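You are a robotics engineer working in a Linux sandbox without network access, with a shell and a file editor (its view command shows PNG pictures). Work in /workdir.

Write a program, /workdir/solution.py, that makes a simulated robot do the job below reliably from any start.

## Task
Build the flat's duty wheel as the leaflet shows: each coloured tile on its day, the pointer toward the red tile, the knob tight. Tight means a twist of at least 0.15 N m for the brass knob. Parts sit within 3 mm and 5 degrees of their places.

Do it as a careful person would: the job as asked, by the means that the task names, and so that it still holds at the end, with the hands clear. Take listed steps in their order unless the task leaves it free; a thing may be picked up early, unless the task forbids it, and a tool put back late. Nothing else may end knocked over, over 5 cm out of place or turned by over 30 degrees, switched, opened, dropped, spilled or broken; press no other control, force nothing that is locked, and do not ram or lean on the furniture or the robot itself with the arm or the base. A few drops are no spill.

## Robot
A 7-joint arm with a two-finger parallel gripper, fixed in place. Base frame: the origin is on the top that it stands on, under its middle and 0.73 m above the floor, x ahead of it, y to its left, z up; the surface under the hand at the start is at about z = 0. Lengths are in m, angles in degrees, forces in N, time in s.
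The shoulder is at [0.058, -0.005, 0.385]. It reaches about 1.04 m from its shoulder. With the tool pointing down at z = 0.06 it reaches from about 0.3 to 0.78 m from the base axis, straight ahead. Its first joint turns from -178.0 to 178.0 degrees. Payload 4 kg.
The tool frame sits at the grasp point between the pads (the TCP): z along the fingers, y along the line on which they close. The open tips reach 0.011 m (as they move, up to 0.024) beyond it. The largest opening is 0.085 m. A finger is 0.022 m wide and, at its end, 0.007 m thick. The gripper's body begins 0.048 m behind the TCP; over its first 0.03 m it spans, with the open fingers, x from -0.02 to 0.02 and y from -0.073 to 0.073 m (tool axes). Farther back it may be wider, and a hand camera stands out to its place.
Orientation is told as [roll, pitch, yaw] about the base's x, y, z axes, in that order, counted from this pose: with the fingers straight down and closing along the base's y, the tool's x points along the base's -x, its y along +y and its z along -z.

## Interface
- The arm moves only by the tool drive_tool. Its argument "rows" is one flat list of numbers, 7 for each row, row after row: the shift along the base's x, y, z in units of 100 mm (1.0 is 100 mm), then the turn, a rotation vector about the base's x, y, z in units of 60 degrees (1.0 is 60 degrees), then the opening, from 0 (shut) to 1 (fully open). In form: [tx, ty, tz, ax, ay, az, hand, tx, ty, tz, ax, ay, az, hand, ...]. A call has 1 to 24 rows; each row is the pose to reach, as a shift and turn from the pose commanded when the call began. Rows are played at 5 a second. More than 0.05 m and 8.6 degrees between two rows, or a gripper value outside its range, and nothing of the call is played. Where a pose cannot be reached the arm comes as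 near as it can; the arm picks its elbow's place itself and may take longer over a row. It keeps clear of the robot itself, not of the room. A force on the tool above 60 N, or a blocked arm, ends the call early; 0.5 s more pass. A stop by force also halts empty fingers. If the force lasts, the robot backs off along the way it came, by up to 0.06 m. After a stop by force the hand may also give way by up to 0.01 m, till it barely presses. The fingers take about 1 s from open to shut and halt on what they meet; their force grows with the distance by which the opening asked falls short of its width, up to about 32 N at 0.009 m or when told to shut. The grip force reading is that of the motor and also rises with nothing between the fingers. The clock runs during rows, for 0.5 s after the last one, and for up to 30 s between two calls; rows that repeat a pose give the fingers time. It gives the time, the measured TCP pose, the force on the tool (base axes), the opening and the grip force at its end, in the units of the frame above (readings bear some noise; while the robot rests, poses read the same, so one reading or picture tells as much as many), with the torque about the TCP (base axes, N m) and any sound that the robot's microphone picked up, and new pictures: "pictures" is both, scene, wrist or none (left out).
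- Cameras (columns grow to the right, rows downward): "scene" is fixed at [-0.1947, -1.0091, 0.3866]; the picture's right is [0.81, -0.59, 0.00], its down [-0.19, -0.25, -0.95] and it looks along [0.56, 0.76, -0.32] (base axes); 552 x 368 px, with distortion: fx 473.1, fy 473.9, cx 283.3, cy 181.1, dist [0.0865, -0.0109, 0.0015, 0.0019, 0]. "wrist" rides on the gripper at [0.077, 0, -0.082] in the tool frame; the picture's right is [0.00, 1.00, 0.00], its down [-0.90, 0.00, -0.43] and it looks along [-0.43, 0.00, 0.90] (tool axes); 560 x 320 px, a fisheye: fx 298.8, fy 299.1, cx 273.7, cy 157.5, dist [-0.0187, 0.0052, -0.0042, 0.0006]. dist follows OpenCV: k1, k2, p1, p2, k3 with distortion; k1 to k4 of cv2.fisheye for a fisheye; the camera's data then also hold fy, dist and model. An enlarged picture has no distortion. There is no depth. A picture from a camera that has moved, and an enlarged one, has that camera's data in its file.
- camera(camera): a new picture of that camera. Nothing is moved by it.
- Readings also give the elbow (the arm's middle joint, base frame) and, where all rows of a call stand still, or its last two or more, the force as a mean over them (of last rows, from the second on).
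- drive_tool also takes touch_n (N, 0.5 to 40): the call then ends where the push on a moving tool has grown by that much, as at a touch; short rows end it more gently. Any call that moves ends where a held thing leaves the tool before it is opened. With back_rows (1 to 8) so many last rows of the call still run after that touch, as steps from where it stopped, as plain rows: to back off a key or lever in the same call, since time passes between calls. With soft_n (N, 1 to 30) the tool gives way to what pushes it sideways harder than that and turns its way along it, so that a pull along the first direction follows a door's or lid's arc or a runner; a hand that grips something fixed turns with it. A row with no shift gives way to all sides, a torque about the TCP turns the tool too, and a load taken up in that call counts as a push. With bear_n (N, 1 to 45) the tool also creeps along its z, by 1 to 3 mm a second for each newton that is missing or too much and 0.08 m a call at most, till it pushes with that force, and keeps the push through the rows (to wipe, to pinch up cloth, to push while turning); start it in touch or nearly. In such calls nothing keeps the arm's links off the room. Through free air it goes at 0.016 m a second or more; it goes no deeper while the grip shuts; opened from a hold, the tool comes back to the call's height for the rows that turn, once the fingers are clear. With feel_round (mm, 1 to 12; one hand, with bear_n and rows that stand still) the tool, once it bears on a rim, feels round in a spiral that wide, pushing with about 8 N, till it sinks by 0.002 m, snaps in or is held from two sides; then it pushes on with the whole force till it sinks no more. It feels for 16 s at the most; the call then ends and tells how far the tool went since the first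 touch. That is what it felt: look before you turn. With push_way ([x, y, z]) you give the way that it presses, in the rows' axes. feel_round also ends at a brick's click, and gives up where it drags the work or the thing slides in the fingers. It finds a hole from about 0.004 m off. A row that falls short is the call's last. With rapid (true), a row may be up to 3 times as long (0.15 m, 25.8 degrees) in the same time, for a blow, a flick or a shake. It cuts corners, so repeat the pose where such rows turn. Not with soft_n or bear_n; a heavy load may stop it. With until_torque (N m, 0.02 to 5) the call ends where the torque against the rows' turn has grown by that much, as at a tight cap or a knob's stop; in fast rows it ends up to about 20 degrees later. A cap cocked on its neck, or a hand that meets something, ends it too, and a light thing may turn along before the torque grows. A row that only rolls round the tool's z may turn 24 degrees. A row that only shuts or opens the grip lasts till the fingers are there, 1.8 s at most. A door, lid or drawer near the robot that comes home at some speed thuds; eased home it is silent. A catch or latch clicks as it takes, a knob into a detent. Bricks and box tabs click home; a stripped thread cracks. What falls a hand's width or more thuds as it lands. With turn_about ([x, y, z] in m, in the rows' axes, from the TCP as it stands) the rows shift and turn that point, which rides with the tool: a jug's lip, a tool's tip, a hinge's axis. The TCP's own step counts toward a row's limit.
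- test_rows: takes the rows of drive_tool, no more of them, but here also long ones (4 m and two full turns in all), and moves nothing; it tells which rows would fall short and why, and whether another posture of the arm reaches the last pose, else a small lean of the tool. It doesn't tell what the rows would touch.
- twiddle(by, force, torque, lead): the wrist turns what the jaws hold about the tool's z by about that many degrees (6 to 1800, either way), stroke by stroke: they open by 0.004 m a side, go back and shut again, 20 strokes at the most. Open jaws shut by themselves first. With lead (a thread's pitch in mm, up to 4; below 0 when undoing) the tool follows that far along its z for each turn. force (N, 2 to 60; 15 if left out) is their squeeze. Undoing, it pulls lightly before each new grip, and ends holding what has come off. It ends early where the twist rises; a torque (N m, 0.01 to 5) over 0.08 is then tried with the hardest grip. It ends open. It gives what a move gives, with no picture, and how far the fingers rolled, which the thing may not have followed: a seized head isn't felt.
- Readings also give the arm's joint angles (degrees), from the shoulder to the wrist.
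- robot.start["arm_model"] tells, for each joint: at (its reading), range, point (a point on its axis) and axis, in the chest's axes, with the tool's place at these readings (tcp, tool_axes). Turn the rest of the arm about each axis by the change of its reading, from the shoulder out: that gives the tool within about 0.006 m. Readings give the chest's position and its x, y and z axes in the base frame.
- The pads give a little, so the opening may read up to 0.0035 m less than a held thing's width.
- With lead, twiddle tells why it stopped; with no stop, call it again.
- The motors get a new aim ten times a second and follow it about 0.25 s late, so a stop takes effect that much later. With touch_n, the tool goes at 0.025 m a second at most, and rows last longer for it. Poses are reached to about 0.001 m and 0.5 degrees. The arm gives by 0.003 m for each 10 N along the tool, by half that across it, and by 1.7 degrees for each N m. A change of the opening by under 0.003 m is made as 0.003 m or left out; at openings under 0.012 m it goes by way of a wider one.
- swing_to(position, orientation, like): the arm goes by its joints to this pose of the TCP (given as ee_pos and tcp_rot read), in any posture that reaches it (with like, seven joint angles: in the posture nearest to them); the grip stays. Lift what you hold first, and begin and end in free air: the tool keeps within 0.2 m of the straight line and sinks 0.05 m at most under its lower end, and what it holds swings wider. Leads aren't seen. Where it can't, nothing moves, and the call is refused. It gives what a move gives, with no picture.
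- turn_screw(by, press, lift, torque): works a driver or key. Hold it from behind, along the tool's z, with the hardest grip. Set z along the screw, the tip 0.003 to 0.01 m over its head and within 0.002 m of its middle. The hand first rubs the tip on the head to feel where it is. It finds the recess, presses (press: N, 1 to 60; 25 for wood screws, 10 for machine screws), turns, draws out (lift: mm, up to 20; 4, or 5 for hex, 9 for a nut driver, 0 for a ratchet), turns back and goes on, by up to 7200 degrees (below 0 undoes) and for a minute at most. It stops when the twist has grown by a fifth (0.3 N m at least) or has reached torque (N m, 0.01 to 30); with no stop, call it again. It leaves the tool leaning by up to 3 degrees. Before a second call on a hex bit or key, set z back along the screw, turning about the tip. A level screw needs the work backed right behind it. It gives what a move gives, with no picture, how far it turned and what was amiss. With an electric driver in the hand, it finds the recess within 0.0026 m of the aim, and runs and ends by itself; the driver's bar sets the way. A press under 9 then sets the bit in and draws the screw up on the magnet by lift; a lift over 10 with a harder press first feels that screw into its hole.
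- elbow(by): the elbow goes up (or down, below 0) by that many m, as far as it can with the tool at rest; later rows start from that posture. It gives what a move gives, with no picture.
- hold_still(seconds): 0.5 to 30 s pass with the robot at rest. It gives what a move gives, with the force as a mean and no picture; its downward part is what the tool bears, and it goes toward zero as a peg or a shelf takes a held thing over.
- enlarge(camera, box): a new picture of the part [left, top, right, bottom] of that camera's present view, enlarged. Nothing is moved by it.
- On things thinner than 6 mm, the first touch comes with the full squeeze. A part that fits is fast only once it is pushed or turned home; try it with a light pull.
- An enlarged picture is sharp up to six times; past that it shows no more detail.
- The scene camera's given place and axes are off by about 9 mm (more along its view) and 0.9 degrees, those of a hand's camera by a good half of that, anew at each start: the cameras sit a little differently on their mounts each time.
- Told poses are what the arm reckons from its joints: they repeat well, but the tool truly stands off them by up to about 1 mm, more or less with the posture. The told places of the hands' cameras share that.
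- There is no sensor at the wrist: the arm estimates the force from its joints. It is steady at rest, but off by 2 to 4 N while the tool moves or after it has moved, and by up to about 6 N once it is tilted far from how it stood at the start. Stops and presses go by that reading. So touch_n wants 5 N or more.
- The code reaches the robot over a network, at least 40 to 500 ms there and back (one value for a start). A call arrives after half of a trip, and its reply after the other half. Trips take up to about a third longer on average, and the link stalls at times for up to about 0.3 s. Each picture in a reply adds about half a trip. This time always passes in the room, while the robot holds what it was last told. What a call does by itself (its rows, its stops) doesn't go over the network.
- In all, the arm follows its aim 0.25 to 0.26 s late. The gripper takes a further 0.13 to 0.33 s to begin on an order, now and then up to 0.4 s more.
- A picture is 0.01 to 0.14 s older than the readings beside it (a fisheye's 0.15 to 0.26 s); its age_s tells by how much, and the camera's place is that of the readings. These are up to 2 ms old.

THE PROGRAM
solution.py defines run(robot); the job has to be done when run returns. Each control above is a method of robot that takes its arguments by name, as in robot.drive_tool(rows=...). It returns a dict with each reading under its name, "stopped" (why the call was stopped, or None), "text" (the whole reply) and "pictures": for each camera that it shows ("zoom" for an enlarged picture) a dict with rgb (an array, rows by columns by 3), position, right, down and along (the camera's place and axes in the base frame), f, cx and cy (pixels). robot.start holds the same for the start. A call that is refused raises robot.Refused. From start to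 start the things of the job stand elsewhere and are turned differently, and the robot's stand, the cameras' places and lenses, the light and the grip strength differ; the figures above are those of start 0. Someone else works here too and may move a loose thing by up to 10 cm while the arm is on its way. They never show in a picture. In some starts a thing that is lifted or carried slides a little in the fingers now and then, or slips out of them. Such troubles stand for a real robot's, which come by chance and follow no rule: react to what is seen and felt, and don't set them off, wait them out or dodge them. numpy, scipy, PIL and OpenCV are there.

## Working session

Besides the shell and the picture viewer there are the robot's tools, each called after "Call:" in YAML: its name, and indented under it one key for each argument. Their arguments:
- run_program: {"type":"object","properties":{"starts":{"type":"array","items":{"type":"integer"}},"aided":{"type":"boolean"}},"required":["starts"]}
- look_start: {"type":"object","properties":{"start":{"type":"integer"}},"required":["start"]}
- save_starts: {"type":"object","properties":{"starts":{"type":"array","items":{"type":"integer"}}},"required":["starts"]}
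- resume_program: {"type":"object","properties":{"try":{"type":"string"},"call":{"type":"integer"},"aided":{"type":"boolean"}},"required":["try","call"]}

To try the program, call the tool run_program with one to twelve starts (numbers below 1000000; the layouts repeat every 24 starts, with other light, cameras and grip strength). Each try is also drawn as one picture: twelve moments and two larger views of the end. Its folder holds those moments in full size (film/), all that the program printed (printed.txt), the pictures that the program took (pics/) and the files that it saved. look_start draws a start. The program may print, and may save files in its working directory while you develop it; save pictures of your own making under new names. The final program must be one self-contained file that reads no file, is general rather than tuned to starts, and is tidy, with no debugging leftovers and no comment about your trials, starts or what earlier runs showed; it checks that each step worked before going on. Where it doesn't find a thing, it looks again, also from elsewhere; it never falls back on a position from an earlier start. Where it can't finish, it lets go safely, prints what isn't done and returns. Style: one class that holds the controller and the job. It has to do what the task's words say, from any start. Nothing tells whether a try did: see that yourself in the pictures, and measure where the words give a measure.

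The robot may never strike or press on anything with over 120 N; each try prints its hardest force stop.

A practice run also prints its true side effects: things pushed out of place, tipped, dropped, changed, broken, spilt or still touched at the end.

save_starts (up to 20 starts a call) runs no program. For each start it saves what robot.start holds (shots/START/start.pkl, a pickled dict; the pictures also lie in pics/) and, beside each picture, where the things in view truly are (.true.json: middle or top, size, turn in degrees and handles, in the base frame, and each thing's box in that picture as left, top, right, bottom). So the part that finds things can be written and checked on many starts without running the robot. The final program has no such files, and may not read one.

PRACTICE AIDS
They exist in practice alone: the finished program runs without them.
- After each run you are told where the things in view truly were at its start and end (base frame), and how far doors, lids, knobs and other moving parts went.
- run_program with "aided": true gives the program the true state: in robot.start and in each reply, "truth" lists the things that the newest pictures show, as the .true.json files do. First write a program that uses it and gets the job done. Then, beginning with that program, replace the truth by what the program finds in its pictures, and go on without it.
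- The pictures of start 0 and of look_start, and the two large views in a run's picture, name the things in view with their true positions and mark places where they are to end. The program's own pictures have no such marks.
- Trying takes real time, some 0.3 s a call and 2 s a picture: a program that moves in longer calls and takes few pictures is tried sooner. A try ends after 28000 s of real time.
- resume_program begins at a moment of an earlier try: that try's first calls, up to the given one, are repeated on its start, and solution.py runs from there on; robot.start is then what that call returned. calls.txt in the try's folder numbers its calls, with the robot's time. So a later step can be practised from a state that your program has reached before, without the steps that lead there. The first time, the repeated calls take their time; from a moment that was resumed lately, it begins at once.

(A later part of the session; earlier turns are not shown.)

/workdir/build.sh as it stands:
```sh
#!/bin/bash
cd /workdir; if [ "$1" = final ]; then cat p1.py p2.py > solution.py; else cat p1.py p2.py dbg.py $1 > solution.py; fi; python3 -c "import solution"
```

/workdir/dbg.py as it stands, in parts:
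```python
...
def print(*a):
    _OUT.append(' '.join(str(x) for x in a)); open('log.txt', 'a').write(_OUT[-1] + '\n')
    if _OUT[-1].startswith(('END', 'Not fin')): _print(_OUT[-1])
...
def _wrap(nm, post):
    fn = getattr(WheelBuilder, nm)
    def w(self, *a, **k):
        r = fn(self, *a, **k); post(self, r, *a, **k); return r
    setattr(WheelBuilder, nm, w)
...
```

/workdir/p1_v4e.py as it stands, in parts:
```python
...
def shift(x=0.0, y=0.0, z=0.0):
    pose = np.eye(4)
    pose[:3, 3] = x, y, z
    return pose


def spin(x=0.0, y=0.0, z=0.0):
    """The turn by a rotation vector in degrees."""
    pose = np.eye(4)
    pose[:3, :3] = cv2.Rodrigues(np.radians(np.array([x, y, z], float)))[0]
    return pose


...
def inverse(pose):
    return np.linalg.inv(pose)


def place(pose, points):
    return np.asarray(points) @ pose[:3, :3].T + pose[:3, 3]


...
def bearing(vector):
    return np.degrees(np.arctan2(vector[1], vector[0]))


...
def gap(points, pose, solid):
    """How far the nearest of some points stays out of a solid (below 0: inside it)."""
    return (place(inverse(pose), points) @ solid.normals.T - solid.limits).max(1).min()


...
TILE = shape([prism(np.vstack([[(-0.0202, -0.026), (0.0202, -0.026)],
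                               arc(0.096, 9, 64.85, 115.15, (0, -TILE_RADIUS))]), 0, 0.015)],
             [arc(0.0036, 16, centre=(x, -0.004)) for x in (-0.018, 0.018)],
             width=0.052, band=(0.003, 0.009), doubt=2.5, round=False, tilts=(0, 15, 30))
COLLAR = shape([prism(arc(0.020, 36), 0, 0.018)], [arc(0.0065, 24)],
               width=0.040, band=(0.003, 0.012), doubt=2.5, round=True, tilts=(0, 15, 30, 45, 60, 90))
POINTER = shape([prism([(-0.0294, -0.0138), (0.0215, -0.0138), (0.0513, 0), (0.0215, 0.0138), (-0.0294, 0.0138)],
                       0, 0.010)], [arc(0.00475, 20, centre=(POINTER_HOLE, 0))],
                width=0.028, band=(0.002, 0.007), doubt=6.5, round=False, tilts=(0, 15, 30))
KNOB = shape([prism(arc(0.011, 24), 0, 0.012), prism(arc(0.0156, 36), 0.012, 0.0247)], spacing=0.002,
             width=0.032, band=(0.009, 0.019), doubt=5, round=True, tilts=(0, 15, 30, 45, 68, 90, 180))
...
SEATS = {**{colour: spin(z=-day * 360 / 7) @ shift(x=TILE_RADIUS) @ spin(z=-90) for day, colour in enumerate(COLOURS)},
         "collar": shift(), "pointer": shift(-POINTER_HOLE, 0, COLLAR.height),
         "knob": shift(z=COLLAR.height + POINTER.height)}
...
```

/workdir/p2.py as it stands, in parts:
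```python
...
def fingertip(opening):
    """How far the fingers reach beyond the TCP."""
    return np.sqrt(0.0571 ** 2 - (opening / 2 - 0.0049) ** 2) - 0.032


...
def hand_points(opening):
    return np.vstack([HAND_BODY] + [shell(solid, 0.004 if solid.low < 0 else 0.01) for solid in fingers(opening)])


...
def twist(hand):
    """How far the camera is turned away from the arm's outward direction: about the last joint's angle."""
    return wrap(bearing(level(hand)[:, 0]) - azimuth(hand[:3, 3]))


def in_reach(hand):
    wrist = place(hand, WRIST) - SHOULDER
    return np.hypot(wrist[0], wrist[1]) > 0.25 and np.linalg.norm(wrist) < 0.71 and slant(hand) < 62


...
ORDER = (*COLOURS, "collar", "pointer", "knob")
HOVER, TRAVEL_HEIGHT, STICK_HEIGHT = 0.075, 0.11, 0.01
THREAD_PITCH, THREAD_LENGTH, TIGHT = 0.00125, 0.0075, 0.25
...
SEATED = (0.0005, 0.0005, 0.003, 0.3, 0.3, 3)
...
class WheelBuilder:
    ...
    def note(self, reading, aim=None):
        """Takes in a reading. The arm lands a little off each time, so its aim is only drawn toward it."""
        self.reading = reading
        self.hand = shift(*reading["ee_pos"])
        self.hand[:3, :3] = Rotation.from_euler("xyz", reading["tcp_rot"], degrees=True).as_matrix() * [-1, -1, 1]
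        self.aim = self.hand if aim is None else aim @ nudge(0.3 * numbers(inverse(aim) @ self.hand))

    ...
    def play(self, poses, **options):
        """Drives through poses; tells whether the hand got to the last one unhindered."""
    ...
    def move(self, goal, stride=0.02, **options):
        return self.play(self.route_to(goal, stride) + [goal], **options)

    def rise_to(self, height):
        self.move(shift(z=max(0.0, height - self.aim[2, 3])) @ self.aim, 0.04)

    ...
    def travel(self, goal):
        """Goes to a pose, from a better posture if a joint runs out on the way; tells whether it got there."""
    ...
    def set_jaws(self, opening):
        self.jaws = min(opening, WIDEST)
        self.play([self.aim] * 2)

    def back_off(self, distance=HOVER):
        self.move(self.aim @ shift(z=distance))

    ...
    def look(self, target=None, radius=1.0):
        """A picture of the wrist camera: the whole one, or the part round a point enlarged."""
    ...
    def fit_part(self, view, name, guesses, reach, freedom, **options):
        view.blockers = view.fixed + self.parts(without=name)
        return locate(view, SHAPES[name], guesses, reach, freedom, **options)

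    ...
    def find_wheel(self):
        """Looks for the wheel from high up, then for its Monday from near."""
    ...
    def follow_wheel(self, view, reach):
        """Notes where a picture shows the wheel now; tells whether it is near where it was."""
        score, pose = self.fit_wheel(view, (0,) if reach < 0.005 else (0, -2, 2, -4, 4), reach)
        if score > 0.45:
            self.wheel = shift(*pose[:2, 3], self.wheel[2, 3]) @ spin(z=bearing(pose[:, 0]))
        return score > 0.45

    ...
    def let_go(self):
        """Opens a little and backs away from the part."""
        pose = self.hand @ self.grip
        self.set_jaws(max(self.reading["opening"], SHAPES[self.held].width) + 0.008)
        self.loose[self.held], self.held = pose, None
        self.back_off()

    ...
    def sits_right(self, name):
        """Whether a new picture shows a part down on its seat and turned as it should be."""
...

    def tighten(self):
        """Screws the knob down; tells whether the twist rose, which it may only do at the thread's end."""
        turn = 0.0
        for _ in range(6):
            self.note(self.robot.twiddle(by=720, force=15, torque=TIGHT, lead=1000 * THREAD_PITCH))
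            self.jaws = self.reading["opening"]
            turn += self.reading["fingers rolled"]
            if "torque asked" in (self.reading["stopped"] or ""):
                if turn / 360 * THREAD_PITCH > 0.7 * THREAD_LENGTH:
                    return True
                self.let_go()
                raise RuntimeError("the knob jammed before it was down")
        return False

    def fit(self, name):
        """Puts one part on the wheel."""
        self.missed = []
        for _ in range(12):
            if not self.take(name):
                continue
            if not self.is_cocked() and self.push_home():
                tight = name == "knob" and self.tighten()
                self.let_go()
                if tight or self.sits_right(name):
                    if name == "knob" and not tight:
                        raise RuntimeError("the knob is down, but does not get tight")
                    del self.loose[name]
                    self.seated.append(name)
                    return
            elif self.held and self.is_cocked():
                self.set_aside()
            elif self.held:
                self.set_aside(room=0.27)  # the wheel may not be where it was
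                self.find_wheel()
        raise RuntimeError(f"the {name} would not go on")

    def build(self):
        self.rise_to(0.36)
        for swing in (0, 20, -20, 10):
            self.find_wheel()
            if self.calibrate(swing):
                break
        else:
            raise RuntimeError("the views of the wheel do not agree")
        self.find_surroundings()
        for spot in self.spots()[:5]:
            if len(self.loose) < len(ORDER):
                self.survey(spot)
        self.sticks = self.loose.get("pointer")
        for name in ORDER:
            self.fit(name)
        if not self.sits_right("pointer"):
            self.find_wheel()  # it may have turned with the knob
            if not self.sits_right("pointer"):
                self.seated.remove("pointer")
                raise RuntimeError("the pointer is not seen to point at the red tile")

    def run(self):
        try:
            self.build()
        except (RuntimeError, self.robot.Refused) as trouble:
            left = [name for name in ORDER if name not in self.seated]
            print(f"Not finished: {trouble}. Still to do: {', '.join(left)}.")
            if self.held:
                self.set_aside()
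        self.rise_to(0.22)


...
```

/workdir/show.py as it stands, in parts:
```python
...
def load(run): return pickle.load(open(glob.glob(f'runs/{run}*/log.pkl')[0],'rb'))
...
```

```bash
cd /workdir && ls runs/023_start85 runs/023_start85/film; tail -22 runs/023_start85/calls.txt | cut -c1-220; grep -h "twiddle" runs/023_start85/log.txt | cut -c150-; for d in runs/02[23]_* runs/017_*; do echo -n "$d: "; grep -E "#[0-9]+ pointer .* seat" $d/log.txt | grep -v inhand | sed -E 's/.*seat \[[^y]*(y[-0-9.]+).*/\1/' | tr '\n' ' '; grep twiddle $d/log.txt | sed -E "s/.*rolled': ([-0-9.]+), 'strokes': ([0-9]+).*ee_pos': \[[^,]*,[^,]*, ([0-9.]+).*/\1:\2:\3/" | tr '\n' ' '; echo; done
```

```text
runs/023_start85:
calls.txt
film
film.png
log.pkl
log.txt
pics
printed.txt
solution.py

runs/023_start85/film:
00_0s.png
01_25s.png
02_45s.png
03_69s.png
04_95s.png
05_127s.png
06_150s.png
07_192s.png
08_242s.png
09_304s.png
10_410s.png
11_565s.png
191 347.1 s drive_tool
192 348.8 s drive_tool
193 352.7 s drive_tool
194 352.9 s enlarge
195 354.4 s drive_tool
196 354.6 s enlarge
197 356.0 s drive_tool
198 358.0 s drive_tool
199 409.8 s twiddle
200 473.0 s twiddle
201 535.1 s twiddle
202 548.3 s twiddle
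203 549.8 s drive_tool
204 551.4 s drive_tool
205 551.6 s enlarge
206 557.0 s drive_tool
207 558.7 s drive_tool
208 559.0 s camera
209 561.1 s drive_tool
210 561.3 s enlarge
211 563.1 s enlarge
212 564.4 s drive_tool
cp_rot': [0.0, 0.5, -51.2], 'opening': 0.0472, 'clock': 409.8, 'contact_force': [1.2, -0.9, -0.7]} []
cp_rot': [0.1, 0.4, -52.0], 'opening': 0.0472, 'clock': 473.0, 'contact_force': [0.0, 0.8, 1.0]} []
cp_rot': [0.1, 0.4, -51.9], 'opening': 0.0472, 'clock': 535.1, 'contact_force': [4.6, -1.0, 1.5]} []
': 2, 'ee_pos': [0.2959, -0.3241, 0.0854], 'tcp_rot': [0.1, 0.4, -65.8], 'opening': 0.046, 'clock': 548.3, 'contact_force': [1.2, -1.2, 0.3]} []
runs/022_start48: y-0.4 y-0.4 720.0:5:0.0921 720.0:5:0.0899 720.0:5:0.0886 2.0:2:0.0885 
runs/022_start62: y0.3 y0.6 720.0:5:0.0916 720.0:5:0.0888 720.0:5:0.086 1.0:2:0.0857 
runs/022_start67: y0.6 y0.5 720.0:5:0.0935 720.0:5:0.0907 720.0:5:0.0889 1.0:2:0.0889 
runs/022_start69: 
runs/022_start70: y-0.0 y0.0 720.0:5:0.0921 720.0:5:0.0899 720.0:5:0.0886 10.0:2:0.0885 
runs/022_start71: y0.2 y0.7 720.0:5:0.0926 720.0:6:0.0902 720.0:6:0.0874 23.0:2:0.0868 
runs/023_start48: y0.0 y0.1 720.0:5:0.0918 720.0:5:0.0899 720.0:5:0.0882 1.0:2:0.0882 
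runs/023_start69: y-0.1 y0.2 720.0:5:0.091 720.0:5:0.0885 720.0:5:0.0857 2.0:2:0.0857 
runs/023_start73: y-0.7 y-0.6 720.0:5:0.0929 720.0:5:0.0898 720.0:5:0.0876 2.0:2:0.0875 
runs/023_start77: y-0.1 y0.0 720.0:5:0.0914 720.0:5:0.0895 720.0:5:0.0876 11.0:2:0.0876 
runs/023_start81: y-0.1 y0.1 720.0:5:0.0926 720.0:5:0.0901 720.0:5:0.0879 11.0:2:0.0879 
runs/023_start85: y-0.3 y6.5 y5.9 720.0:5:0.0922 720.0:5:0.0883 720.0:5:0.0855 2.0:2:0.0854 
runs/017_start25: y-0.0 y0.2 720.0:5:0.0924 720.0:5:0.0897 720.0:5:0.0889 1.0:2:0.0887 
runs/017_start26: y0.2 y0.2 720.0:5:0.0926 720.0:5:0.0888 720.0:5:0.0857 11.0:2:0.0854 
runs/017_start27: y-0.5 y-0.1 720.0:5:0.0914 720.0:5:0.0877 720.0:5:0.0853 1.0:2:0.0855 
runs/017_start29: y-0.0 y0.3 720.0:5:0.0917 720.0:5:0.0905 720.0:5:0.0887 8.0:2:0.0888 
runs/017_start30: y-0.1 y-0.1 720.0:5:0.0928 720.0:5:0.0906 720.0:5:0.088 11.0:2:0.0882 
runs/017_start31: y-0.1 y0.0 720.0:5:0.0911 720.0:5:0.0884 720.0:5:0.0859 2.0:2:0.0857 
runs/017_start32: y-0.0 y0.0 720.0:5:0.0917 720.0:5:0.0891 720.0:5:0.0861 1.0:2:0.0859 
runs/017_start34: y-0.1 y0.2 720.0:5:0.0934 720.0:5:0.0919 720.0:5:0.09 11.0:2:0.0902 
runs/017_start36: y0.1 y-0.4 720.0:5:0.0915 720.0:5:0.0883 720.0:5:0.0858 11.0:2:0.0857 
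runs/017_start37: y-0.2 y0.1 720.0:5:0.0914 720.0:5:0.0884 720.0:5:0.0857 2.0:2:0.0857 
runs/017_start38: 
runs/017_start39: y-0.1 y-0.5 720.0:5:0.0908 720.0:5:0.0892 720.0:5:0.0859 11.0:2:0.0858 
```

View /workdir/runs/023_start85/film.png

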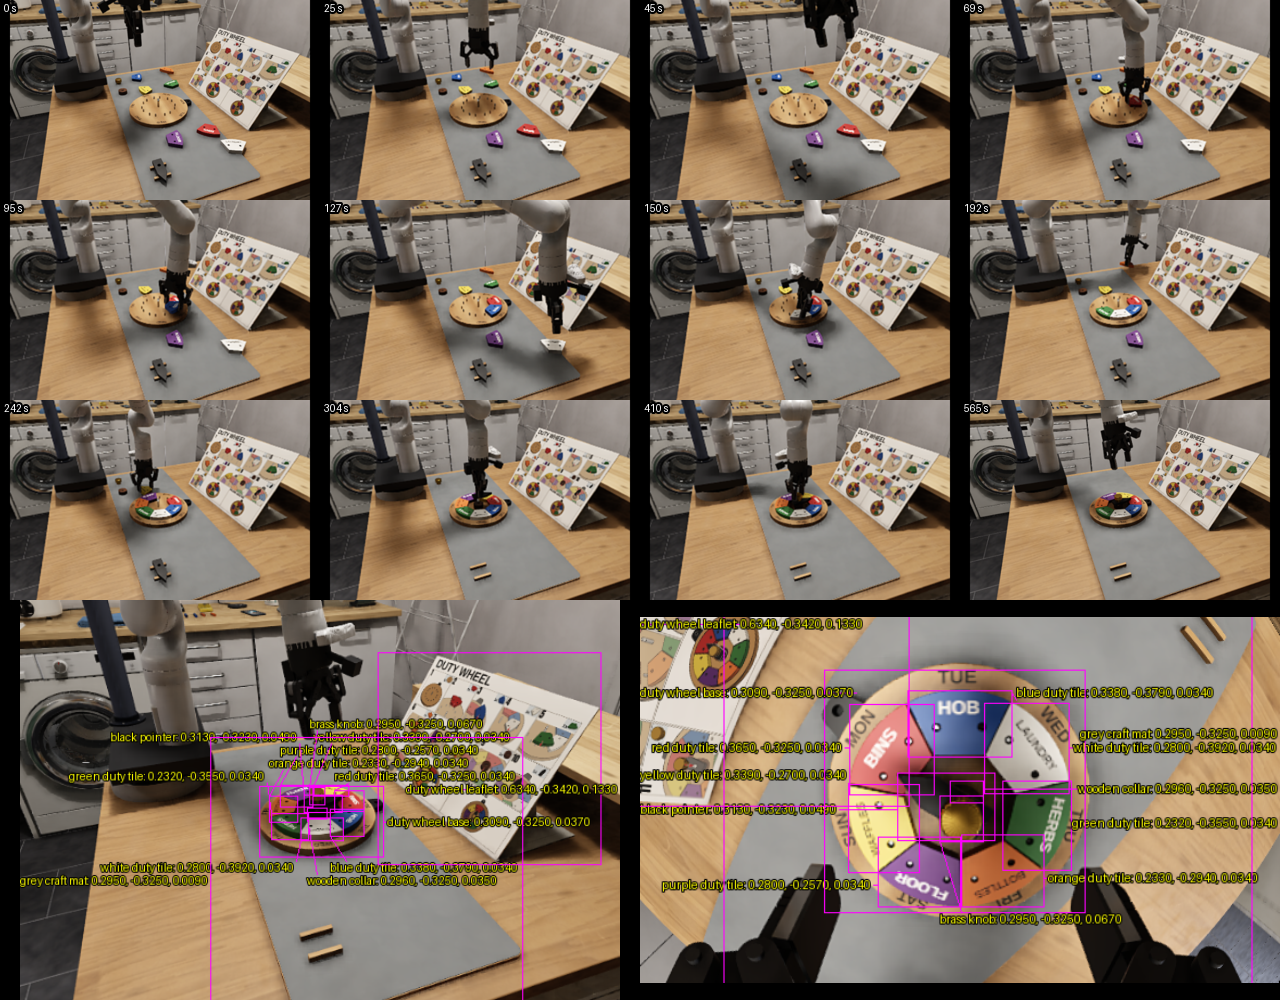

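```bash
cd /workdir && cat > solution.py <<'E'
def run(robot):
    r = robot.camera(camera="scene")
    print(r['clock'], r['ee_pos'], r['tcp_rot'], r['opening'])
    for t in r['truth']:
        if any(k in str(t.get('name')) for k in ('pointer','knob','base','collar')): print({k:v for k,v in t.items() if k in ('name','middle','turn','turn_deg','size','top')}, list(t))
E
cat runs/023_start85/calls.txt | sed -n 198,204p
```

```text
198 358.0 s drive_tool
199 409.8 s twiddle
200 473.0 s twiddle
201 535.1 s twiddle
202 548.3 s twiddle
203 549.8 s drive_tool
204 551.4 s drive_tool
```

Call:
resume_program:
  try: "023_start85"
  call: 201
  aided: true

```text
start 85: the program crashed; ended at 535 s after 1 calls; force stops 0; side effects: none; picture: runs/024_start85/film.png
truly, at the start (base frame, m): red duty tile middle [0.418, -0.523, 0.016], turned 141.0 degrees; blue duty tile middle [0.285, 0.005, 0.016], turned -102.0 degrees; white duty tile middle [0.452, -0.622, 0.016], turned -25.0 degrees; green duty tile middle [0.431, -0.138, 0.016], turned 17.0 degrees; orange duty tile middle [0.472, 0.041, 0.013], turned 147.0 degrees; purple duty tile middle [0.285, -0.525, 0.016], turned -99.0 degrees; yellow duty tile middle [0.289, -0.148, 0.016], turned 100.0 degrees; wooden collar middle [0.185, -0.125, 0.017], turned -90.0 degrees; black pointer middle [0.195, -0.642, 0.023], turned -180.0 degrees; brass knob middle [0.185, -0.015, 0.021], turned -90.0 degrees; duty wheel base middle [0.309, -0.325, 0.037], turned -90.0 degrees; grey craft mat middle [0.295, -0.325, 0.009], turned -90.0 degrees
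truly, at the end (base frame, m): red duty tile middle [0.365, -0.325, 0.034], turned -90.0 degrees; blue duty tile middle [0.338, -0.379, 0.034], turned -142.0 degrees; white duty tile middle [0.28, -0.392, 0.034], turned 167.0 degrees; green duty tile middle [0.232, -0.355, 0.034], turned 116.0 degrees; orange duty tile middle [0.233, -0.294, 0.034], turned 64.0 degrees; purple duty tile middle [0.28, -0.257, 0.034], turned 13.0 degrees; yellow duty tile middle [0.339, -0.27, 0.034], turned -39.0 degrees; wooden collar middle [0.296, -0.325, 0.035], turned -101.0 degrees; black pointer middle [0.313, -0.323, 0.049], turned -83.0 degrees; brass knob middle [0.295, -0.325, 0.067], turned -127.0 degrees; duty wheel base middle [0.309, -0.325, 0.037], turned -90.0 degrees; grey craft mat middle [0.295, -0.325, 0.009], turned -90.0 degrees; duty wheel leaflet middle [0.634, -0.342, 0.133], turned -85.0 degrees
Traceback (most recent call last):
  File "solution.py", line 3, in run
    print(r['clock'], r['ee_pos'], r['tcp_rot'], r['opening'])
          ~^^^^^^^^^
KeyError: 'clock'
```

```bash
cd /workdir && cat > solution.py <<'E'
def run(robot):
    print(robot.start['ee_pos'], robot.start['tcp_rot'], robot.start['opening'])
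    r = robot.camera(camera="scene")
    for t in r['truth']:
        if 'pointer' in str(t): print(t)
E
```

```text
(no output)
```

Call:
resume_program:
  try: "023_start85"
  call: 198
  aided: true

```text
start 85: the program ran to its end; ended at 358 s after 1 calls; force stops 0; side effects: duty knob is still touched; picture: runs/025_start85/film.png
truly, at the start (base frame, m): red duty tile middle [0.418, -0.523, 0.016], turned 141.0 degrees; blue duty tile middle [0.285, 0.005, 0.016], turned -102.0 degrees; white duty tile middle [0.452, -0.622, 0.016], turned -25.0 degrees; green duty tile middle [0.431, -0.138, 0.016], turned 17.0 degrees; orange duty tile middle [0.472, 0.041, 0.013], turned 147.0 degrees; purple duty tile middle [0.285, -0.525, 0.016], turned -99.0 degrees; yellow duty tile middle [0.289, -0.148, 0.016], turned 100.0 degrees; wooden collar middle [0.185, -0.125, 0.017], turned -90.0 degrees; black pointer middle [0.195, -0.642, 0.023], turned -180.0 degrees; brass knob middle [0.185, -0.015, 0.021], turned -90.0 degrees; duty wheel base middle [0.309, -0.325, 0.037], turned -90.0 degrees; grey craft mat middle [0.295, -0.325, 0.009], turned -90.0 degrees
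truly, at the end (base frame, m): red duty tile middle [0.365, -0.325, 0.034], turned -90.0 degrees; blue duty tile middle [0.338, -0.38, 0.034], turned -142.0 degrees; white duty tile middle [0.28, -0.393, 0.034], turned 167.0 degrees; green duty tile middle [0.232, -0.355, 0.034], turned 116.0 degrees; orange duty tile middle [0.232, -0.294, 0.034], turned 64.0 degrees; purple duty tile middle [0.28, -0.257, 0.034], turned 13.0 degrees; yellow duty tile middle [0.339, -0.27, 0.034], turned -39.0 degrees; wooden collar middle [0.295, -0.325, 0.035], turned -96.0 degrees; black pointer middle [0.312, -0.325, 0.049], turned -90.0 degrees; brass knob middle [0.295, -0.325, 0.074], turned -126.0 degrees; duty wheel base middle [0.309, -0.325, 0.037], turned -90.0 degrees; grey craft mat middle [0.295, -0.325, 0.009], turned -90.0 degrees; duty wheel leaflet middle [0.634, -0.342, 0.133], turned -85.0 degrees
[0.2965, -0.3251, 0.0947] [0.0, 0.0, 129.3] 0.0308
{'name': 'black pointer', 'centre': [0.312, -0.325, 0.049], 'size': [0.028, 0.082, 0.01], 'yaw': -90.0, 'tilt': 0, 'foot_top_z': [0.044, 0.054]}
```

Call:
resume_program:
  try: "023_start85"
  call: 199
  aided: true

```text
start 85: the program ran to its end; ended at 410 s after 1 calls; force stops 0; side effects: none; picture: runs/026_start85/film.png
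truly, at the start (base frame, m): red duty tile middle [0.418, -0.523, 0.016], turned 141.0 degrees; blue duty tile middle [0.285, 0.005, 0.016], turned -102.0 degrees; white duty tile middle [0.452, -0.622, 0.016], turned -25.0 degrees; green duty tile middle [0.431, -0.138, 0.016], turned 17.0 degrees; orange duty tile middle [0.472, 0.041, 0.013], turned 147.0 degrees; purple duty tile middle [0.285, -0.525, 0.016], turned -99.0 degrees; yellow duty tile middle [0.289, -0.148, 0.016], turned 100.0 degrees; wooden collar middle [0.185, -0.125, 0.017], turned -90.0 degrees; black pointer middle [0.195, -0.642, 0.023], turned -180.0 degrees; brass knob middle [0.185, -0.015, 0.021], turned -90.0 degrees; duty wheel base middle [0.309, -0.325, 0.037], turned -90.0 degrees; grey craft mat middle [0.295, -0.325, 0.009], turned -90.0 degrees
truly, at the end (base frame, m): red duty tile middle [0.365, -0.325, 0.034], turned -90.0 degrees; blue duty tile middle [0.338, -0.379, 0.034], turned -142.0 degrees; white duty tile middle [0.28, -0.392, 0.034], turned 167.0 degrees; green duty tile middle [0.232, -0.355, 0.034], turned 116.0 degrees; orange duty tile middle [0.233, -0.294, 0.034], turned 64.0 degrees; purple duty tile middle [0.28, -0.257, 0.034], turned 13.0 degrees; yellow duty tile middle [0.339, -0.27, 0.034], turned -39.0 degrees; wooden collar middle [0.296, -0.325, 0.035], turned -101.0 degrees; black pointer middle [0.313, -0.323, 0.049], turned -83.0 degrees; brass knob middle [0.295, -0.325, 0.072], turned -127.0 degrees; duty wheel base middle [0.309, -0.325, 0.037], turned -90.0 degrees; grey craft mat middle [0.295, -0.325, 0.009], turned -90.0 degrees; duty wheel leaflet middle [0.634, -0.342, 0.133], turned -85.0 degrees
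[0.2957, -0.3239, 0.0918] [0.0, 0.5, -51.2] 0.0472
{'name': 'black pointer', 'centre': [0.313, -0.323, 0.049], 'size': [0.028, 0.082, 0.01], 'yaw': -83.0, 'tilt': 0, 'foot_top_z': [0.044, 0.054]}
```

Call:
resume_program:
  try: "023_start85"
  call: 200
  aided: true

```text
start 85: the program ran to its end; ended at 473 s after 1 calls; force stops 0; side effects: none; picture: runs/027_start85/film.png
truly, at the start (base frame, m): red duty tile middle [0.418, -0.523, 0.016], turned 141.0 degrees; blue duty tile middle [0.285, 0.005, 0.016], turned -102.0 degrees; white duty tile middle [0.452, -0.622, 0.016], turned -25.0 degrees; green duty tile middle [0.431, -0.138, 0.016], turned 17.0 degrees; orange duty tile middle [0.472, 0.041, 0.013], turned 147.0 degrees; purple duty tile middle [0.285, -0.525, 0.016], turned -99.0 degrees; yellow duty tile middle [0.289, -0.148, 0.016], turned 100.0 degrees; wooden collar middle [0.185, -0.125, 0.017], turned -90.0 degrees; black pointer middle [0.195, -0.642, 0.023], turned -180.0 degrees; brass knob middle [0.185, -0.015, 0.021], turned -90.0 degrees; duty wheel base middle [0.309, -0.325, 0.037], turned -90.0 degrees; grey craft mat middle [0.295, -0.325, 0.009], turned -90.0 degrees
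truly, at the end (base frame, m): red duty tile middle [0.365, -0.325, 0.034], turned -90.0 degrees; blue duty tile middle [0.338, -0.379, 0.034], turned -142.0 degrees; white duty tile middle [0.28, -0.392, 0.034], turned 167.0 degrees; green duty tile middle [0.232, -0.355, 0.034], turned 116.0 degrees; orange duty tile middle [0.233, -0.294, 0.034], turned 64.0 degrees; purple duty tile middle [0.28, -0.257, 0.034], turned 13.0 degrees; yellow duty tile middle [0.339, -0.27, 0.034], turned -39.0 degrees; wooden collar middle [0.296, -0.325, 0.035], turned -101.0 degrees; black pointer middle [0.313, -0.323, 0.049], turned -83.0 degrees; brass knob middle [0.295, -0.325, 0.069], turned -127.0 degrees; duty wheel base middle [0.309, -0.325, 0.037], turned -90.0 degrees; grey craft mat middle [0.295, -0.325, 0.009], turned -90.0 degrees; duty wheel leaflet middle [0.634, -0.342, 0.133], turned -85.0 degrees
[0.2961, -0.3243, 0.0881] [0.1, 0.4, -52.0] 0.0472
{'name': 'black pointer', 'centre': [0.313, -0.323, 0.049], 'size': [0.028, 0.082, 0.01], 'yaw': -83.0, 'tilt': 0, 'foot_top_z': [0.044, 0.054]}
```

```bash
cd /workdir; cat > solution.py <<'E'
def run(robot):
    def show(tag):
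        r = robot.camera(camera="scene")
        print(tag, [(t['name'][-7:], t['centre'], t['yaw'], t['tilt']) for t in r['truth'] if any(k in t['name'] for k in ('pointer','knob','collar'))])
    show('start')
    for by in (10, 30, 80, 150, 150, 300):
        r = robot.twiddle(by=by, force=15, torque=.25, lead=1.25)
        print(r['fingers rolled'], r['strokes'], r['ee_pos'], r['tcp_rot'], r['contact_force'], r['joint angles'][6], r['clock'])
        show(by)
E
```

```text
(no output)
```

Call:
resume_program:
  try: "023_start85"
  call: 198
  aided: true

```text
start 85: the program ran to its end; ended at 447 s after 13 calls; force stops 0; side effects: none; picture: runs/028_start85/film.png
truly, at the start (base frame, m): red duty tile middle [0.418, -0.523, 0.016], turned 141.0 degrees; blue duty tile middle [0.285, 0.005, 0.016], turned -102.0 degrees; white duty tile middle [0.452, -0.622, 0.016], turned -25.0 degrees; green duty tile middle [0.431, -0.138, 0.016], turned 17.0 degrees; orange duty tile middle [0.472, 0.041, 0.013], turned 147.0 degrees; purple duty tile middle [0.285, -0.525, 0.016], turned -99.0 degrees; yellow duty tile middle [0.289, -0.148, 0.016], turned 100.0 degrees; wooden collar middle [0.185, -0.125, 0.017], turned -90.0 degrees; black pointer middle [0.195, -0.642, 0.023], turned -180.0 degrees; brass knob middle [0.185, -0.015, 0.021], turned -90.0 degrees; duty wheel base middle [0.309, -0.325, 0.037], turned -90.0 degrees; grey craft mat middle [0.295, -0.325, 0.009], turned -90.0 degrees
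truly, at the end (base frame, m): red duty tile middle [0.365, -0.325, 0.034], turned -90.0 degrees; blue duty tile middle [0.339, -0.38, 0.034], turned -142.0 degrees; white duty tile middle [0.28, -0.393, 0.034], turned 167.0 degrees; green duty tile middle [0.232, -0.355, 0.034], turned 116.0 degrees; orange duty tile middle [0.233, -0.294, 0.034], turned 64.0 degrees; purple duty tile middle [0.28, -0.257, 0.034], turned 13.0 degrees; yellow duty tile middle [0.339, -0.27, 0.034], turned -39.0 degrees; wooden collar middle [0.295, -0.325, 0.035], turned -96.0 degrees; black pointer middle [0.312, -0.325, 0.049], turned -90.0 degrees; brass knob middle [0.295, -0.325, 0.072], turned -126.0 degrees; duty wheel base middle [0.309, -0.325, 0.037], turned -90.0 degrees; grey craft mat middle [0.295, -0.325, 0.009], turned -90.0 degrees; duty wheel leaflet middle [0.634, -0.342, 0.133], turned -85.0 degrees
start [(' collar', [0.295, -0.325, 0.035], -96.0, 0), ('pointer', [0.312, -0.325, 0.049], -90.0, 0), ('ss knob', [0.295, -0.325, 0.074], -126.0, 0)]
10.0 1 [0.2962, -0.3252, 0.0947] [0.0, 0.0, 119.5] [2.8, -3.0, 2.3] -42.3 363.0
10 [(' collar', [0.295, -0.325, 0.035], -96.0, 0), ('pointer', [0.312, -0.325, 0.049], -90.0, 0), ('ss knob', [0.295, -0.325, 0.074], -136.0, 0)]
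30.0 1 [0.2969, -0.3247, 0.0945] [0.1, 0.0, 89.4] [1.3, -0.5, -0.4] -55.1 369.4
30 [(' collar', [0.295, -0.325, 0.035], -96.0, 0), ('pointer', [0.312, -0.325, 0.049], -90.0, 0), ('ss knob', [0.295, -0.325, 0.074], -166.0, 0)]
80.0 2 [0.295, -0.324, 0.0945] [0.2, 0.1, 9.3] [1.8, -1.0, -0.2] -91.1 377.4
80 [(' collar', [0.295, -0.325, 0.035], -96.0, 0), ('pointer', [0.312, -0.325, 0.049], -90.0, 0), ('ss knob', [0.295, -0.325, 0.074], 114.0, 0)]
150.0 3 [0.2956, -0.324, 0.0938] [0.2, 0.2, -20.9] [1.2, -0.1, 2.0] -104.6 396.1
150 [(' collar', [0.295, -0.325, 0.035], -96.0, 0), ('pointer', [0.312, -0.325, 0.049], -90.0, 0), ('ss knob', [0.295, -0.325, 0.073], -36.0, 0)]
150.0 2 [0.2961, -0.3244, 0.0933] [0.4, 0.2, -51.2] [2.5, -1.3, 1.9] -123.7 414.3
150 [(' collar', [0.295, -0.325, 0.035], -96.0, 0), ('pointer', [0.312, -0.325, 0.049], -90.0, 0), ('ss knob', [0.295, -0.325, 0.073], 173.0, 0)]
300.0 3 [0.296, -0.3239, 0.0913] [0.5, -0.3, 9.2] [0.8, 2.7, -0.4] -72.1 446.9
300 [(' collar', [0.295, -0.325, 0.035], -96.0, 0), ('pointer', [0.312, -0.325, 0.049], -90.0, 0), ('ss knob', [0.295, -0.325, 0.072], -126.0, 0)]
```

```bash
cd /workdir && cat ed.py && python3 - <<'E'
s=open('p2.py').read()
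def sub(a,b):
    global s
    assert s.count(a)==1,(s.count(a),a)
    s=s.replace(a,b)
a=s.index('    def tighten(self):'); b=s.index('    def fit(self, name):')
s=s[:a]+'''    def screw(self, angle, torque):
        """Turns the knob that is between the fingers; tells whether the twist rose to that torque."""
        self.note(self.robot.twiddle(by=angle, force=15, torque=torque, lead=np.sign(angle) * 1000 * THREAD_PITCH))
        self.jaws = self.reading["opening"]
        return "torque asked" in (self.reading["stopped"] or "")

    def tighten(self):
        """Screws the knob down; tells whether the twist rose, which it may only do at the thread's end."""
        turn = 0.0
        for _ in range(6):
            tight = self.screw(720, TIGHT)
            turn += self.reading["fingers rolled"]
            if tight and turn / 360 * THREAD_PITCH < 0.7 * THREAD_LENGTH:
                self.let_go()
                raise RuntimeError("the knob jammed before it was down")
            if tight:
                return True
        return False

'''+s[b:]
sub('''    def build(self):
''','''    # ------------------------------------------------------------ setting the pointer

    def reach_round(self, thing, poses):
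        """Brings the open fingers down round a part on the hub, at the handiest of some of its poses."""
        hands = [pose @ shift(z=thing.band[0] + fingertip(thing.width)) for pose in poses]
        hand = min(hands, key=lambda hand: abs(twist(hand)) + 1000 * (not in_reach(hand)))
        self.jaws = thing.width + 0.016
        if not (self.travel(hand @ shift(z=HOVER)) and self.move(hand, 0.005, touch_n=8)):
            raise RuntimeError("the fingers do not get down to the hub, so pointer and knob are not set")

    def turn_knob(self, angle, torque):
        """Turns the knob on its thread; tells whether the twist rose to that torque."""
        self.reach_round(KNOB, [self.wheel @ SEATS["knob"] @ spin(z=yaw) for yaw in range(0, 360, 10)])
        rose = self.screw(angle, torque)
        self.set_jaws(KNOB.width + 0.016)
        self.back_off()
        return rose

    def pointer_angle(self):
        """How far a new picture shows the pointer to be turned from the red tile."""
        view = self.look(place(self.wheel, [0, 0, COLLAR.height]))
        self.follow_wheel(view, 0.008)
        guesses = [self.wheel @ spin(z=yaw) @ SEATS["pointer"] for yaw in range(0, 360, 3)]
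        score, pose = self.fit_part(view, "pointer", guesses, 0.004, SEATED)
        if score < 0.45:
            raise RuntimeError("the pointer is not seen on the hub")
        return bearing((inverse(self.wheel) @ pose)[:, 0])

    def turn_pointer(self, angle):
        """Grips the pointer in front of the knob and turns it about the stud, from an angle back to the red tile."""
        front = self.wheel @ spin(z=angle) @ shift(0.026, 0, COLLAR.height)
        self.reach_round(POINTER, [front, front @ spin(z=180)])
        self.set_jaws(POINTER.width - 0.004)
        turns = np.linspace(0, -angle, int(abs(angle) / 3) + 2)
        self.play([self.wheel @ spin(z=turn) @ inverse(self.wheel) @ self.aim for turn in [*turns, -angle]], touch_n=12)
        self.set_jaws(POINTER.width + 0.016)
        self.back_off()

    def set_pointer(self):
        """The pointer is free while the knob goes on; if it has turned, it is set right with the knob slack."""
        for _ in range(3):
            if self.sits_right("pointer"):
                return
            self.find_wheel()  # the wheel itself may have turned
            if abs(self.pointer_angle()) < 2:
                return
            self.turn_knob(-120, 2 * TIGHT)
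            for _ in range(3):
                angle = self.pointer_angle()
                if abs(angle) < 2:
                    break
                self.turn_pointer(angle)
            if not self.turn_knob(360, TIGHT):
                raise RuntimeError("the knob does not get tight again")
        if not self.sits_right("pointer"):
            raise RuntimeError("the pointer does not stay toward the red tile")

    # ------------------------------------------------------------ the whole job

    def build(self):
''')
a=s.index('        if not self.sits_right("pointer"):\n            self.find_wheel()  # it may'); b=s.index('    def run(self):')
s=s[:a]+'        self.set_pointer()\n\n'+s[b:]
sub('''Still to do: {', '.join(left)}.")''','''Parts still to be fitted: {', '.join(left) or 'none'}.")''')
open('p2.py','w').write(s)
E
cat >> dbg.py <<'E'
for _n in ('turn_knob', 'pointer_angle', 'turn_pointer'):
    _wrap(_n, lambda s, r, *a, _n=_n, **k: print('!! ' + _n, a, r, f"t{s.reading['clock']:.0f}"))
E
python3 - <<'E'
import pickle,numpy as np,subprocess
subprocess.run(['./build.sh','final'])
from solution import *
L=pickle.load(open('runs/023_start85/log.pkl','rb'))
e=L[54]; mount=np.linalg.inv(e['view']['told'])@e['view']['pose']
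lf=[p for p,s in e['view']['fixed'] if s.high==0.21][0]
open('res85.py','w').write(f'''
def run(robot):
    r = robot.hold_still(seconds=.5); r['pictures'] = robot.camera(camera='wrist')['pictures']; robot.start = r
    b = WheelBuilder(robot)
    tw = robot.twiddle
    def twd(**k):
        r = tw(**k); print('  twiddle', k, r['stopped'], {{q: r.get(q) for q in ('fingers rolled', 'strokes', 'ee_pos', 'tcp_rot', 'opening', 'clock', 'contact_force')}}); truth(); return r
    def truth():
        print('TRUTH', [(t['name'][-7:], t['centre'], t['yaw']) for t in robot.camera(camera="scene")['truth'] if any(k in t['name'] for k in ('pointer','knob','base'))])
    robot.twiddle = twd
    b.mount = np.array({mount.tolist()}); b.wheel = b.mat = np.array({e['wheel'].tolist()}); b.leaflet = np.array({lf.tolist()})
    b.seated = list(ORDER); b.jaws = r['opening']
    try: job(b, truth)
    finally: _pk.dump(_LOG, open('log.pkl', 'wb')); print('END t', b.reading['clock'])
def job(b, truth):
    b.set_pointer(); b.rise_to(.22)
''')
# clearance of the fingers to the knob at the pointer's front
for op in (0.028,0.044):
  for lift in (0,0.0005,0.001):
    hand=shift(0.026,0,COLLAR.height+POINTER.band[0]+fingertip(POINTER.width))
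    print(op,lift,[round(1e3*gap(place(hand,hand_points(op)),shift(z=lift)@SEATS['knob'],s),1) for s in KNOB.solids], round(1e3*gap(place(hand,hand_points(op)),SEATS['collar'],COLLAR.solids[0]),1), round(1e3*gap(place(hand,hand_points(op)),SEATS['red'],TILE.solids[0]),1))
E
./build.sh res85.py
```

```text
import re
def sub(f,a,b):
    s=open(f).read(); assert s.count(a)==1,(f,a,s.count(a)); open(f,'w').write(s.replace(a,b))
def method(name,new,f='p2.py'):
    s=open(f).read(); m=re.search(r'    def %s\(.*?(?=\n    def |\n    # ---|\n\ndef )'%name,s,re.S); assert m,name
    open(f,'w').write(s[:m.start()]+new.strip('\n')+'\n'+s[m.end():] if new else s[:m.start()]+s[m.end()+1:])
def func(name,new,f='p1.py'):
    s=open(f).read(); m=re.search(r'^def %s\(.*?(?=\n\n\n|\n*\Z)'%name,s,re.S|re.M); assert m,name
    open(f,'w').write(s[:m.start()]+new.strip('\n')+s[m.end():])
0.028 0 [np.float64(7.8), np.float64(3.2)] 2.0 7.0
0.028 0.0005 [np.float64(7.8), np.float64(3.2)] 2.0 7.0
0.028 0.001 [np.float64(7.8), np.float64(3.2)] 2.0 7.0
0.044 0 [np.float64(14.2), np.float64(7.4)] 6.7 7.0
0.044 0.0005 [np.float64(14.2), np.float64(7.4)] 6.7 7.0
0.044 0.001 [np.float64(14.2), np.float64(7.4)] 6.7 7.0
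```

Call:
resume_program:
  try: "023_start85"
  call: 204
  aided: true

```text
start 85: the program ran to its end; ended at 628 s after 31 calls; force stops 0; side effects: none; picture: runs/029_start85/film.png
truly, at the start (base frame, m): red duty tile middle [0.418, -0.523, 0.016], turned 141.0 degrees; blue duty tile middle [0.285, 0.005, 0.016], turned -102.0 degrees; white duty tile middle [0.452, -0.622, 0.016], turned -25.0 degrees; green duty tile middle [0.431, -0.138, 0.016], turned 17.0 degrees; orange duty tile middle [0.472, 0.041, 0.013], turned 147.0 degrees; purple duty tile middle [0.285, -0.525, 0.016], turned -99.0 degrees; yellow duty tile middle [0.289, -0.148, 0.016], turned 100.0 degrees; wooden collar middle [0.185, -0.125, 0.017], turned -90.0 degrees; black pointer middle [0.195, -0.642, 0.023], turned -180.0 degrees; brass knob middle [0.185, -0.015, 0.021], turned -90.0 degrees; duty wheel base middle [0.309, -0.325, 0.037], turned -90.0 degrees; grey craft mat middle [0.295, -0.325, 0.009], turned -90.0 degrees
truly, at the end (base frame, m): red duty tile middle [0.365, -0.325, 0.034], turned -90.0 degrees; blue duty tile middle [0.338, -0.379, 0.034], turned -142.0 degrees; white duty tile middle [0.28, -0.392, 0.034], turned 167.0 degrees; green duty tile middle [0.232, -0.355, 0.034], turned 115.0 degrees; orange duty tile middle [0.233, -0.294, 0.034], turned 64.0 degrees; purple duty tile middle [0.28, -0.256, 0.034], turned 13.0 degrees; yellow duty tile middle [0.339, -0.27, 0.034], turned -39.0 degrees; wooden collar middle [0.296, -0.324, 0.035], turned -101.0 degrees; black pointer middle [0.312, -0.324, 0.049], turned -90.0 degrees; brass knob middle [0.295, -0.325, 0.067], turned -137.0 degrees; duty wheel base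 middle [0.309, -0.325, 0.037], turned -90.0 degrees; grey craft mat middle [0.295, -0.325, 0.009], turned -90.0 degrees; duty wheel leaflet middle [0.634, -0.342, 0.133], turned -85.0 degrees
END t 628.2
```

```bash
cd /workdir; cp p1.py p1_v5.py; cp p2.py p2_v5.py; cut -c1-330 runs/029_start85/log.txt
```

```text
  #0 wheel 0.80 [296.5 -322.4 25.5 y-0.7 t0.1]
  #0 pointer 0.49 [302.2 -320.7 44.9 y4.1 t0.1] None  seat [-0.3 1.8 0.0 y4.9 t0.1]
!! sits_right ['pointer'] False t553
    t560 play n27  [319.2 -352.6 400.8 y-53.6 t17.5] err 0.6 0.2 F[2.3, -0.6, 2.7] o0.0852 j7 5.9 
    t562 play n6  [307.8 -332.6 221.6 y-53.6 t11.3] err 0.8 0.4 F[1.5, 0.2, 1.9] o0.0852 j7 20.2 
  #2 wheel 0.76 [296.6 -323.2 26.2 y-0.5 t0.2]
find_wheel [] None t562
  #3 wheel 0.76 [296.5 -323.1 26.1 y-0.5 t0.1]
  #3 pointer 0.72 [302.8 -322.7 45.0 y5.8 t0.0] None  seat [0.3 0.4 0.8 y6.3 t0.0]
!! pointer_angle () 6.341308139667162 t562
    t566 play n3  [296.5 -322.6 162.3 y-50.7 t0.1] err 0.5 0.2 F[2.7, 0.7, 2.0] o0.048 j7 23.7 
    t570 play n17 {'touch_n': 8} [296.6 -323.0 87.3 y-50.7 t0.1] err 0.1 0.2 F[1.8, 0.4, -0.2] o0.048 j7 28.2 
  twiddle {'by': -120, 'force': 15, 'torque': 0.5, 'lead': np.float64(-1.25)} None {'fingers rolled': -120.0, 'strokes': 2, 'ee_pos': [0.2956, -0.324, 0.0879], 'tcp_rot': [0.1, -0.2, -110.2], 'opening': 0.0484, 'clock': 581.4, 'contact_force': [0.1, 0.7, 2.7]}
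TRUTH [('pointer', [0.313, -0.323, 0.049], -83.0), ('ss knob', [0.295, -0.325, 0.067], -36.0), ('el base', [0.309, -0.325, 0.037], -90.0)]
    t583 play n2  [295.6 -324.0 87.9 y69.8 t0.2] err 0.0 0.0 F[0.0, 0.6, 2.7] o0.0484 j7 101.2 
    t585 play n5  [295.8 -323.9 163.0 y69.8 t0.3] err 0.3 0.1 F[0.4, 0.6, -0.5] o0.0484 j7 104.9 
!! turn_knob (-120, 0.5) False t585
  #4 wheel 0.71 [296.6 -323.1 25.8 y-0.6 t0.2]
  #4 pointer 0.84 [302.9 -322.1 45.1 y6.4 t0.1] None  seat [0.3 1.1 0.8 y6.9 t0.1]
!! pointer_angle () 6.923884825964824 t585
    t588 play n10  [322.6 -320.2 146.1 y6.2 t0.1] err 0.5 0.2 F[0.9, -0.6, 1.0] o0.0444 j7 55.6 
    t592 play n17 {'touch_n': 8} [322.4 -320.2 70.5 y6.2 t0.1] err 0.1 0.2 F[0.3, -0.9, 0.6] o0.0444 j7 55.3 
    t594 play n2  [322.5 -320.1 70.7 y6.2 t0.1] err 0.2 0.2 F[0.3, -0.9, 0.6] o0.028 j7 55.2 
    t596 play n5 {'touch_n': 12} [322.5 -323.5 70.5 y-0.3 t0.1] err 0.2 0.4 F[-0.1, -0.7, -0.3] o0.028 j7 51.5 
    t597 play n2  [322.5 -323.4 70.5 y-0.8 t0.1] err 0.1 0.3 F[-0.6, -0.4, -0.7] o0.0444 j7 51.2 
    t599 play n5  [322.5 -323.3 145.9 y-0.7 t0.1] err 0.4 0.1 F[1.3, -0.2, -0.2] o0.0444 j7 50.8 
!! turn_pointer (np.float64(6.923884825964824),) None t599
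  #5 wheel 0.75 [296.0 -323.5 26.0 y-0.6 t0.1]
  #5 pointer 0.74 [301.7 -322.9 42.2 y-1.1 t0.0] None  seat [-0.3 0.6 -2.1 y-0.5 t0.0]
!! pointer_angle () -0.4650323266325131 t599
    t602 play n8  [295.5 -323.6 162.4 y-50.2 t0.1] err 0.5 0.4 F[1.4, -0.9, 1.5] o0.0484 j7 17.5 
    t606 play n17 {'touch_n': 8} [295.5 -323.5 86.8 y-50.6 t0.1] err 0.7 0.1 F[1.3, 0.3, 0.6] o0.0484 j7 20.2 
  twiddle {'by': 360, 'force': 15, 'torque': 0.25, 'lead': np.float64(1.25)} the twist at the wrist rose to the torque asked for {'fingers rolled': 92.0, 'strokes': 3, 'ee_pos': [0.2956, -0.3241, 0.087], 'tcp_rot': [-0.1, -0.1, 89.1], 'opening': 0.0472, 'clock': 623.4, 'contact_force': [0.8, 0.8, 0.7]}
TRUTH [('pointer', [0.312, -0.324, 0.049], -90.0), ('ss knob', [0.295, -0.325, 0.067], -137.0), ('el base', [0.309, -0.325, 0.037], -90.0)]
    t625 play n2  [295.6 -324.1 87.0 y-90.9 t0.1] err 0.0 0.0 F[0.9, 1.0, 0.9] o0.0472 j7 -5.9 
    t626 play n5  [295.2 -324.1 162.7 y-90.9 t0.2] err 0.8 0.1 F[2.2, 1.5, 0.3] o0.0472 j7 -11.7 
!! turn_knob (360, 0.25) True t626
  #6 wheel 0.72 [296.1 -323.2 25.9 y-0.7 t0.1]
  #6 pointer 0.70 [302.0 -323.3 45.2 y-1.5 t0.1] None  seat [-0.1 0.0 1.0 y-0.7 t0.1]
sits_right ['pointer'] True t626
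    t628 play n3  [295.7 -324.3 219.5 y-90.9 t0.2] err 0.6 0.1 F[2.0, 1.0, 0.0] o0.0472 j7 -16.4 
END t 628.2
```

```bash
cd /workdir && cp res85.py res85b.py && cat >> res85b.py <<'E'
def job(b, truth):
    b.turn_knob(-120, .5)
    keep = b.wheel
    b.wheel = keep @ spin(z=-50); b.turn_pointer(57); b.wheel = keep
    b.turn_knob(360, TIGHT)
    b.set_pointer(); b.rise_to(.22)
E
./build.sh res85b.py
```

```text
(no output)
```

Call:
resume_program:
  try: "023_start85"
  call: 204
  aided: true

```text
start 85: the program crashed; ended at 628 s after 27 calls; force stops 0; side effects: none; picture: runs/030_start85/film.png
truly, at the start (base frame, m): red duty tile middle [0.418, -0.523, 0.016], turned 141.0 degrees; blue duty tile middle [0.285, 0.005, 0.016], turned -102.0 degrees; white duty tile middle [0.452, -0.622, 0.016], turned -25.0 degrees; green duty tile middle [0.431, -0.138, 0.016], turned 17.0 degrees; orange duty tile middle [0.472, 0.041, 0.013], turned 147.0 degrees; purple duty tile middle [0.285, -0.525, 0.016], turned -99.0 degrees; yellow duty tile middle [0.289, -0.148, 0.016], turned 100.0 degrees; wooden collar middle [0.185, -0.125, 0.017], turned -90.0 degrees; black pointer middle [0.195, -0.642, 0.023], turned -180.0 degrees; brass knob middle [0.185, -0.015, 0.021], turned -90.0 degrees; duty wheel base middle [0.309, -0.325, 0.037], turned -90.0 degrees; grey craft mat middle [0.295, -0.325, 0.009], turned -90.0 degrees
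truly, at the end (base frame, m): red duty tile middle [0.365, -0.325, 0.034], turned -90.0 degrees; blue duty tile middle [0.339, -0.379, 0.034], turned -142.0 degrees; white duty tile middle [0.28, -0.392, 0.034], turned 167.0 degrees; green duty tile middle [0.232, -0.355, 0.034], turned 116.0 degrees; orange duty tile middle [0.233, -0.294, 0.034], turned 64.0 degrees; purple duty tile middle [0.28, -0.256, 0.034], turned 13.0 degrees; yellow duty tile middle [0.339, -0.27, 0.034], turned -39.0 degrees; wooden collar middle [0.296, -0.324, 0.035], turned -101.0 degrees; black pointer middle [0.307, -0.338, 0.049], turned -140.0 degrees; brass knob middle [0.296, -0.324, 0.067], turned -136.0 degrees; duty wheel base middle [0.309, -0.325, 0.037], turned -90.0 degrees; grey craft mat middle [0.295, -0.325, 0.009], turned -90.0 degrees; duty wheel leaflet middle [0.634, -0.342, 0.133], turned -85.0 degrees
END t 625.5
Traceback (most recent call last):
  File "solution.py", line 1329, in run
    try: job(b, truth)
         ~~~^^^^^^^^^^
  File "solution.py", line 1338, in job
    b.set_pointer(); b.rise_to(.22)
    ~~~~~~~~~~~~~^^
  File "solution.py", line 1214, in set_pointer
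    if abs(self.pointer_angle()) < 2:
           ~~~~~~~~~~~~~~~~~~^^
  File "solution.py", line 1274, in w
    r = fn(self, *a, **k); post(self, r, *a, **k); return r
  File "solution.py", line 1195, in pointer_angle
    raise RuntimeError("the pointer is not seen on the hub")
RuntimeError: the pointer is not seen on the hub
```

```bash
cd /workdir && d=$(ls -d runs/* | tail -1); echo $d; grep -v " play " $d/log.txt | cut -c1-200; grep STOP $d/log.txt | cut -c1-200
```

```text
runs/030_start85
  twiddle {'by': -120, 'force': 15, 'torque': 0.5, 'lead': np.float64(-1.25)} None {'fingers rolled': -120.0, 'strokes': 2, 'ee_pos': [0.2958, -0.3235, 0.0888], 'tcp_rot': [0.2, -0.1, -110.7], 'openin
TRUTH [('pointer', [0.313, -0.323, 0.049], -83.0), ('ss knob', [0.295, -0.325, 0.067], -37.0), ('el base', [0.309, -0.325, 0.037], -90.0)]
!! turn_knob (-120, 0.5) False t579
!! turn_pointer (57,) None t595
  twiddle {'by': 360, 'force': 15, 'torque': 0.25, 'lead': np.float64(1.25)} the twist at the wrist rose to the torque asked for {'fingers rolled': 93.0, 'strokes': 3, 'ee_pos': [0.2961, -0.3236, 0.08
TRUTH [('pointer', [0.307, -0.338, 0.049], -140.0), ('ss knob', [0.296, -0.324, 0.067], -136.0), ('el base', [0.309, -0.325, 0.037], -90.0)]
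!! turn_knob (360, 0.25) True t621
  #0 wheel 0.73 [296.0 -322.7 26.1 y-0.7 t0.1]
  #0 pointer 0.19 [305.8 -322.7 45.6 y-6.5 t0.0] None  seat [3.8 0.1 0.7 y-5.8 t0.0]
!! sits_right ['pointer'] False t621
  #2 wheel 0.76 [296.6 -323.1 26.3 y-0.5 t0.2]
find_wheel [] None t626
  #3 wheel 0.75 [296.6 -322.9 26.3 y-0.5 t0.2]
  #3 pointer 0.22 [301.2 -325.3 40.4 y26.1 t0.0] None  seat [-1.4 -2.3 -3.9 y26.6 t0.0]
END t 625.5
```

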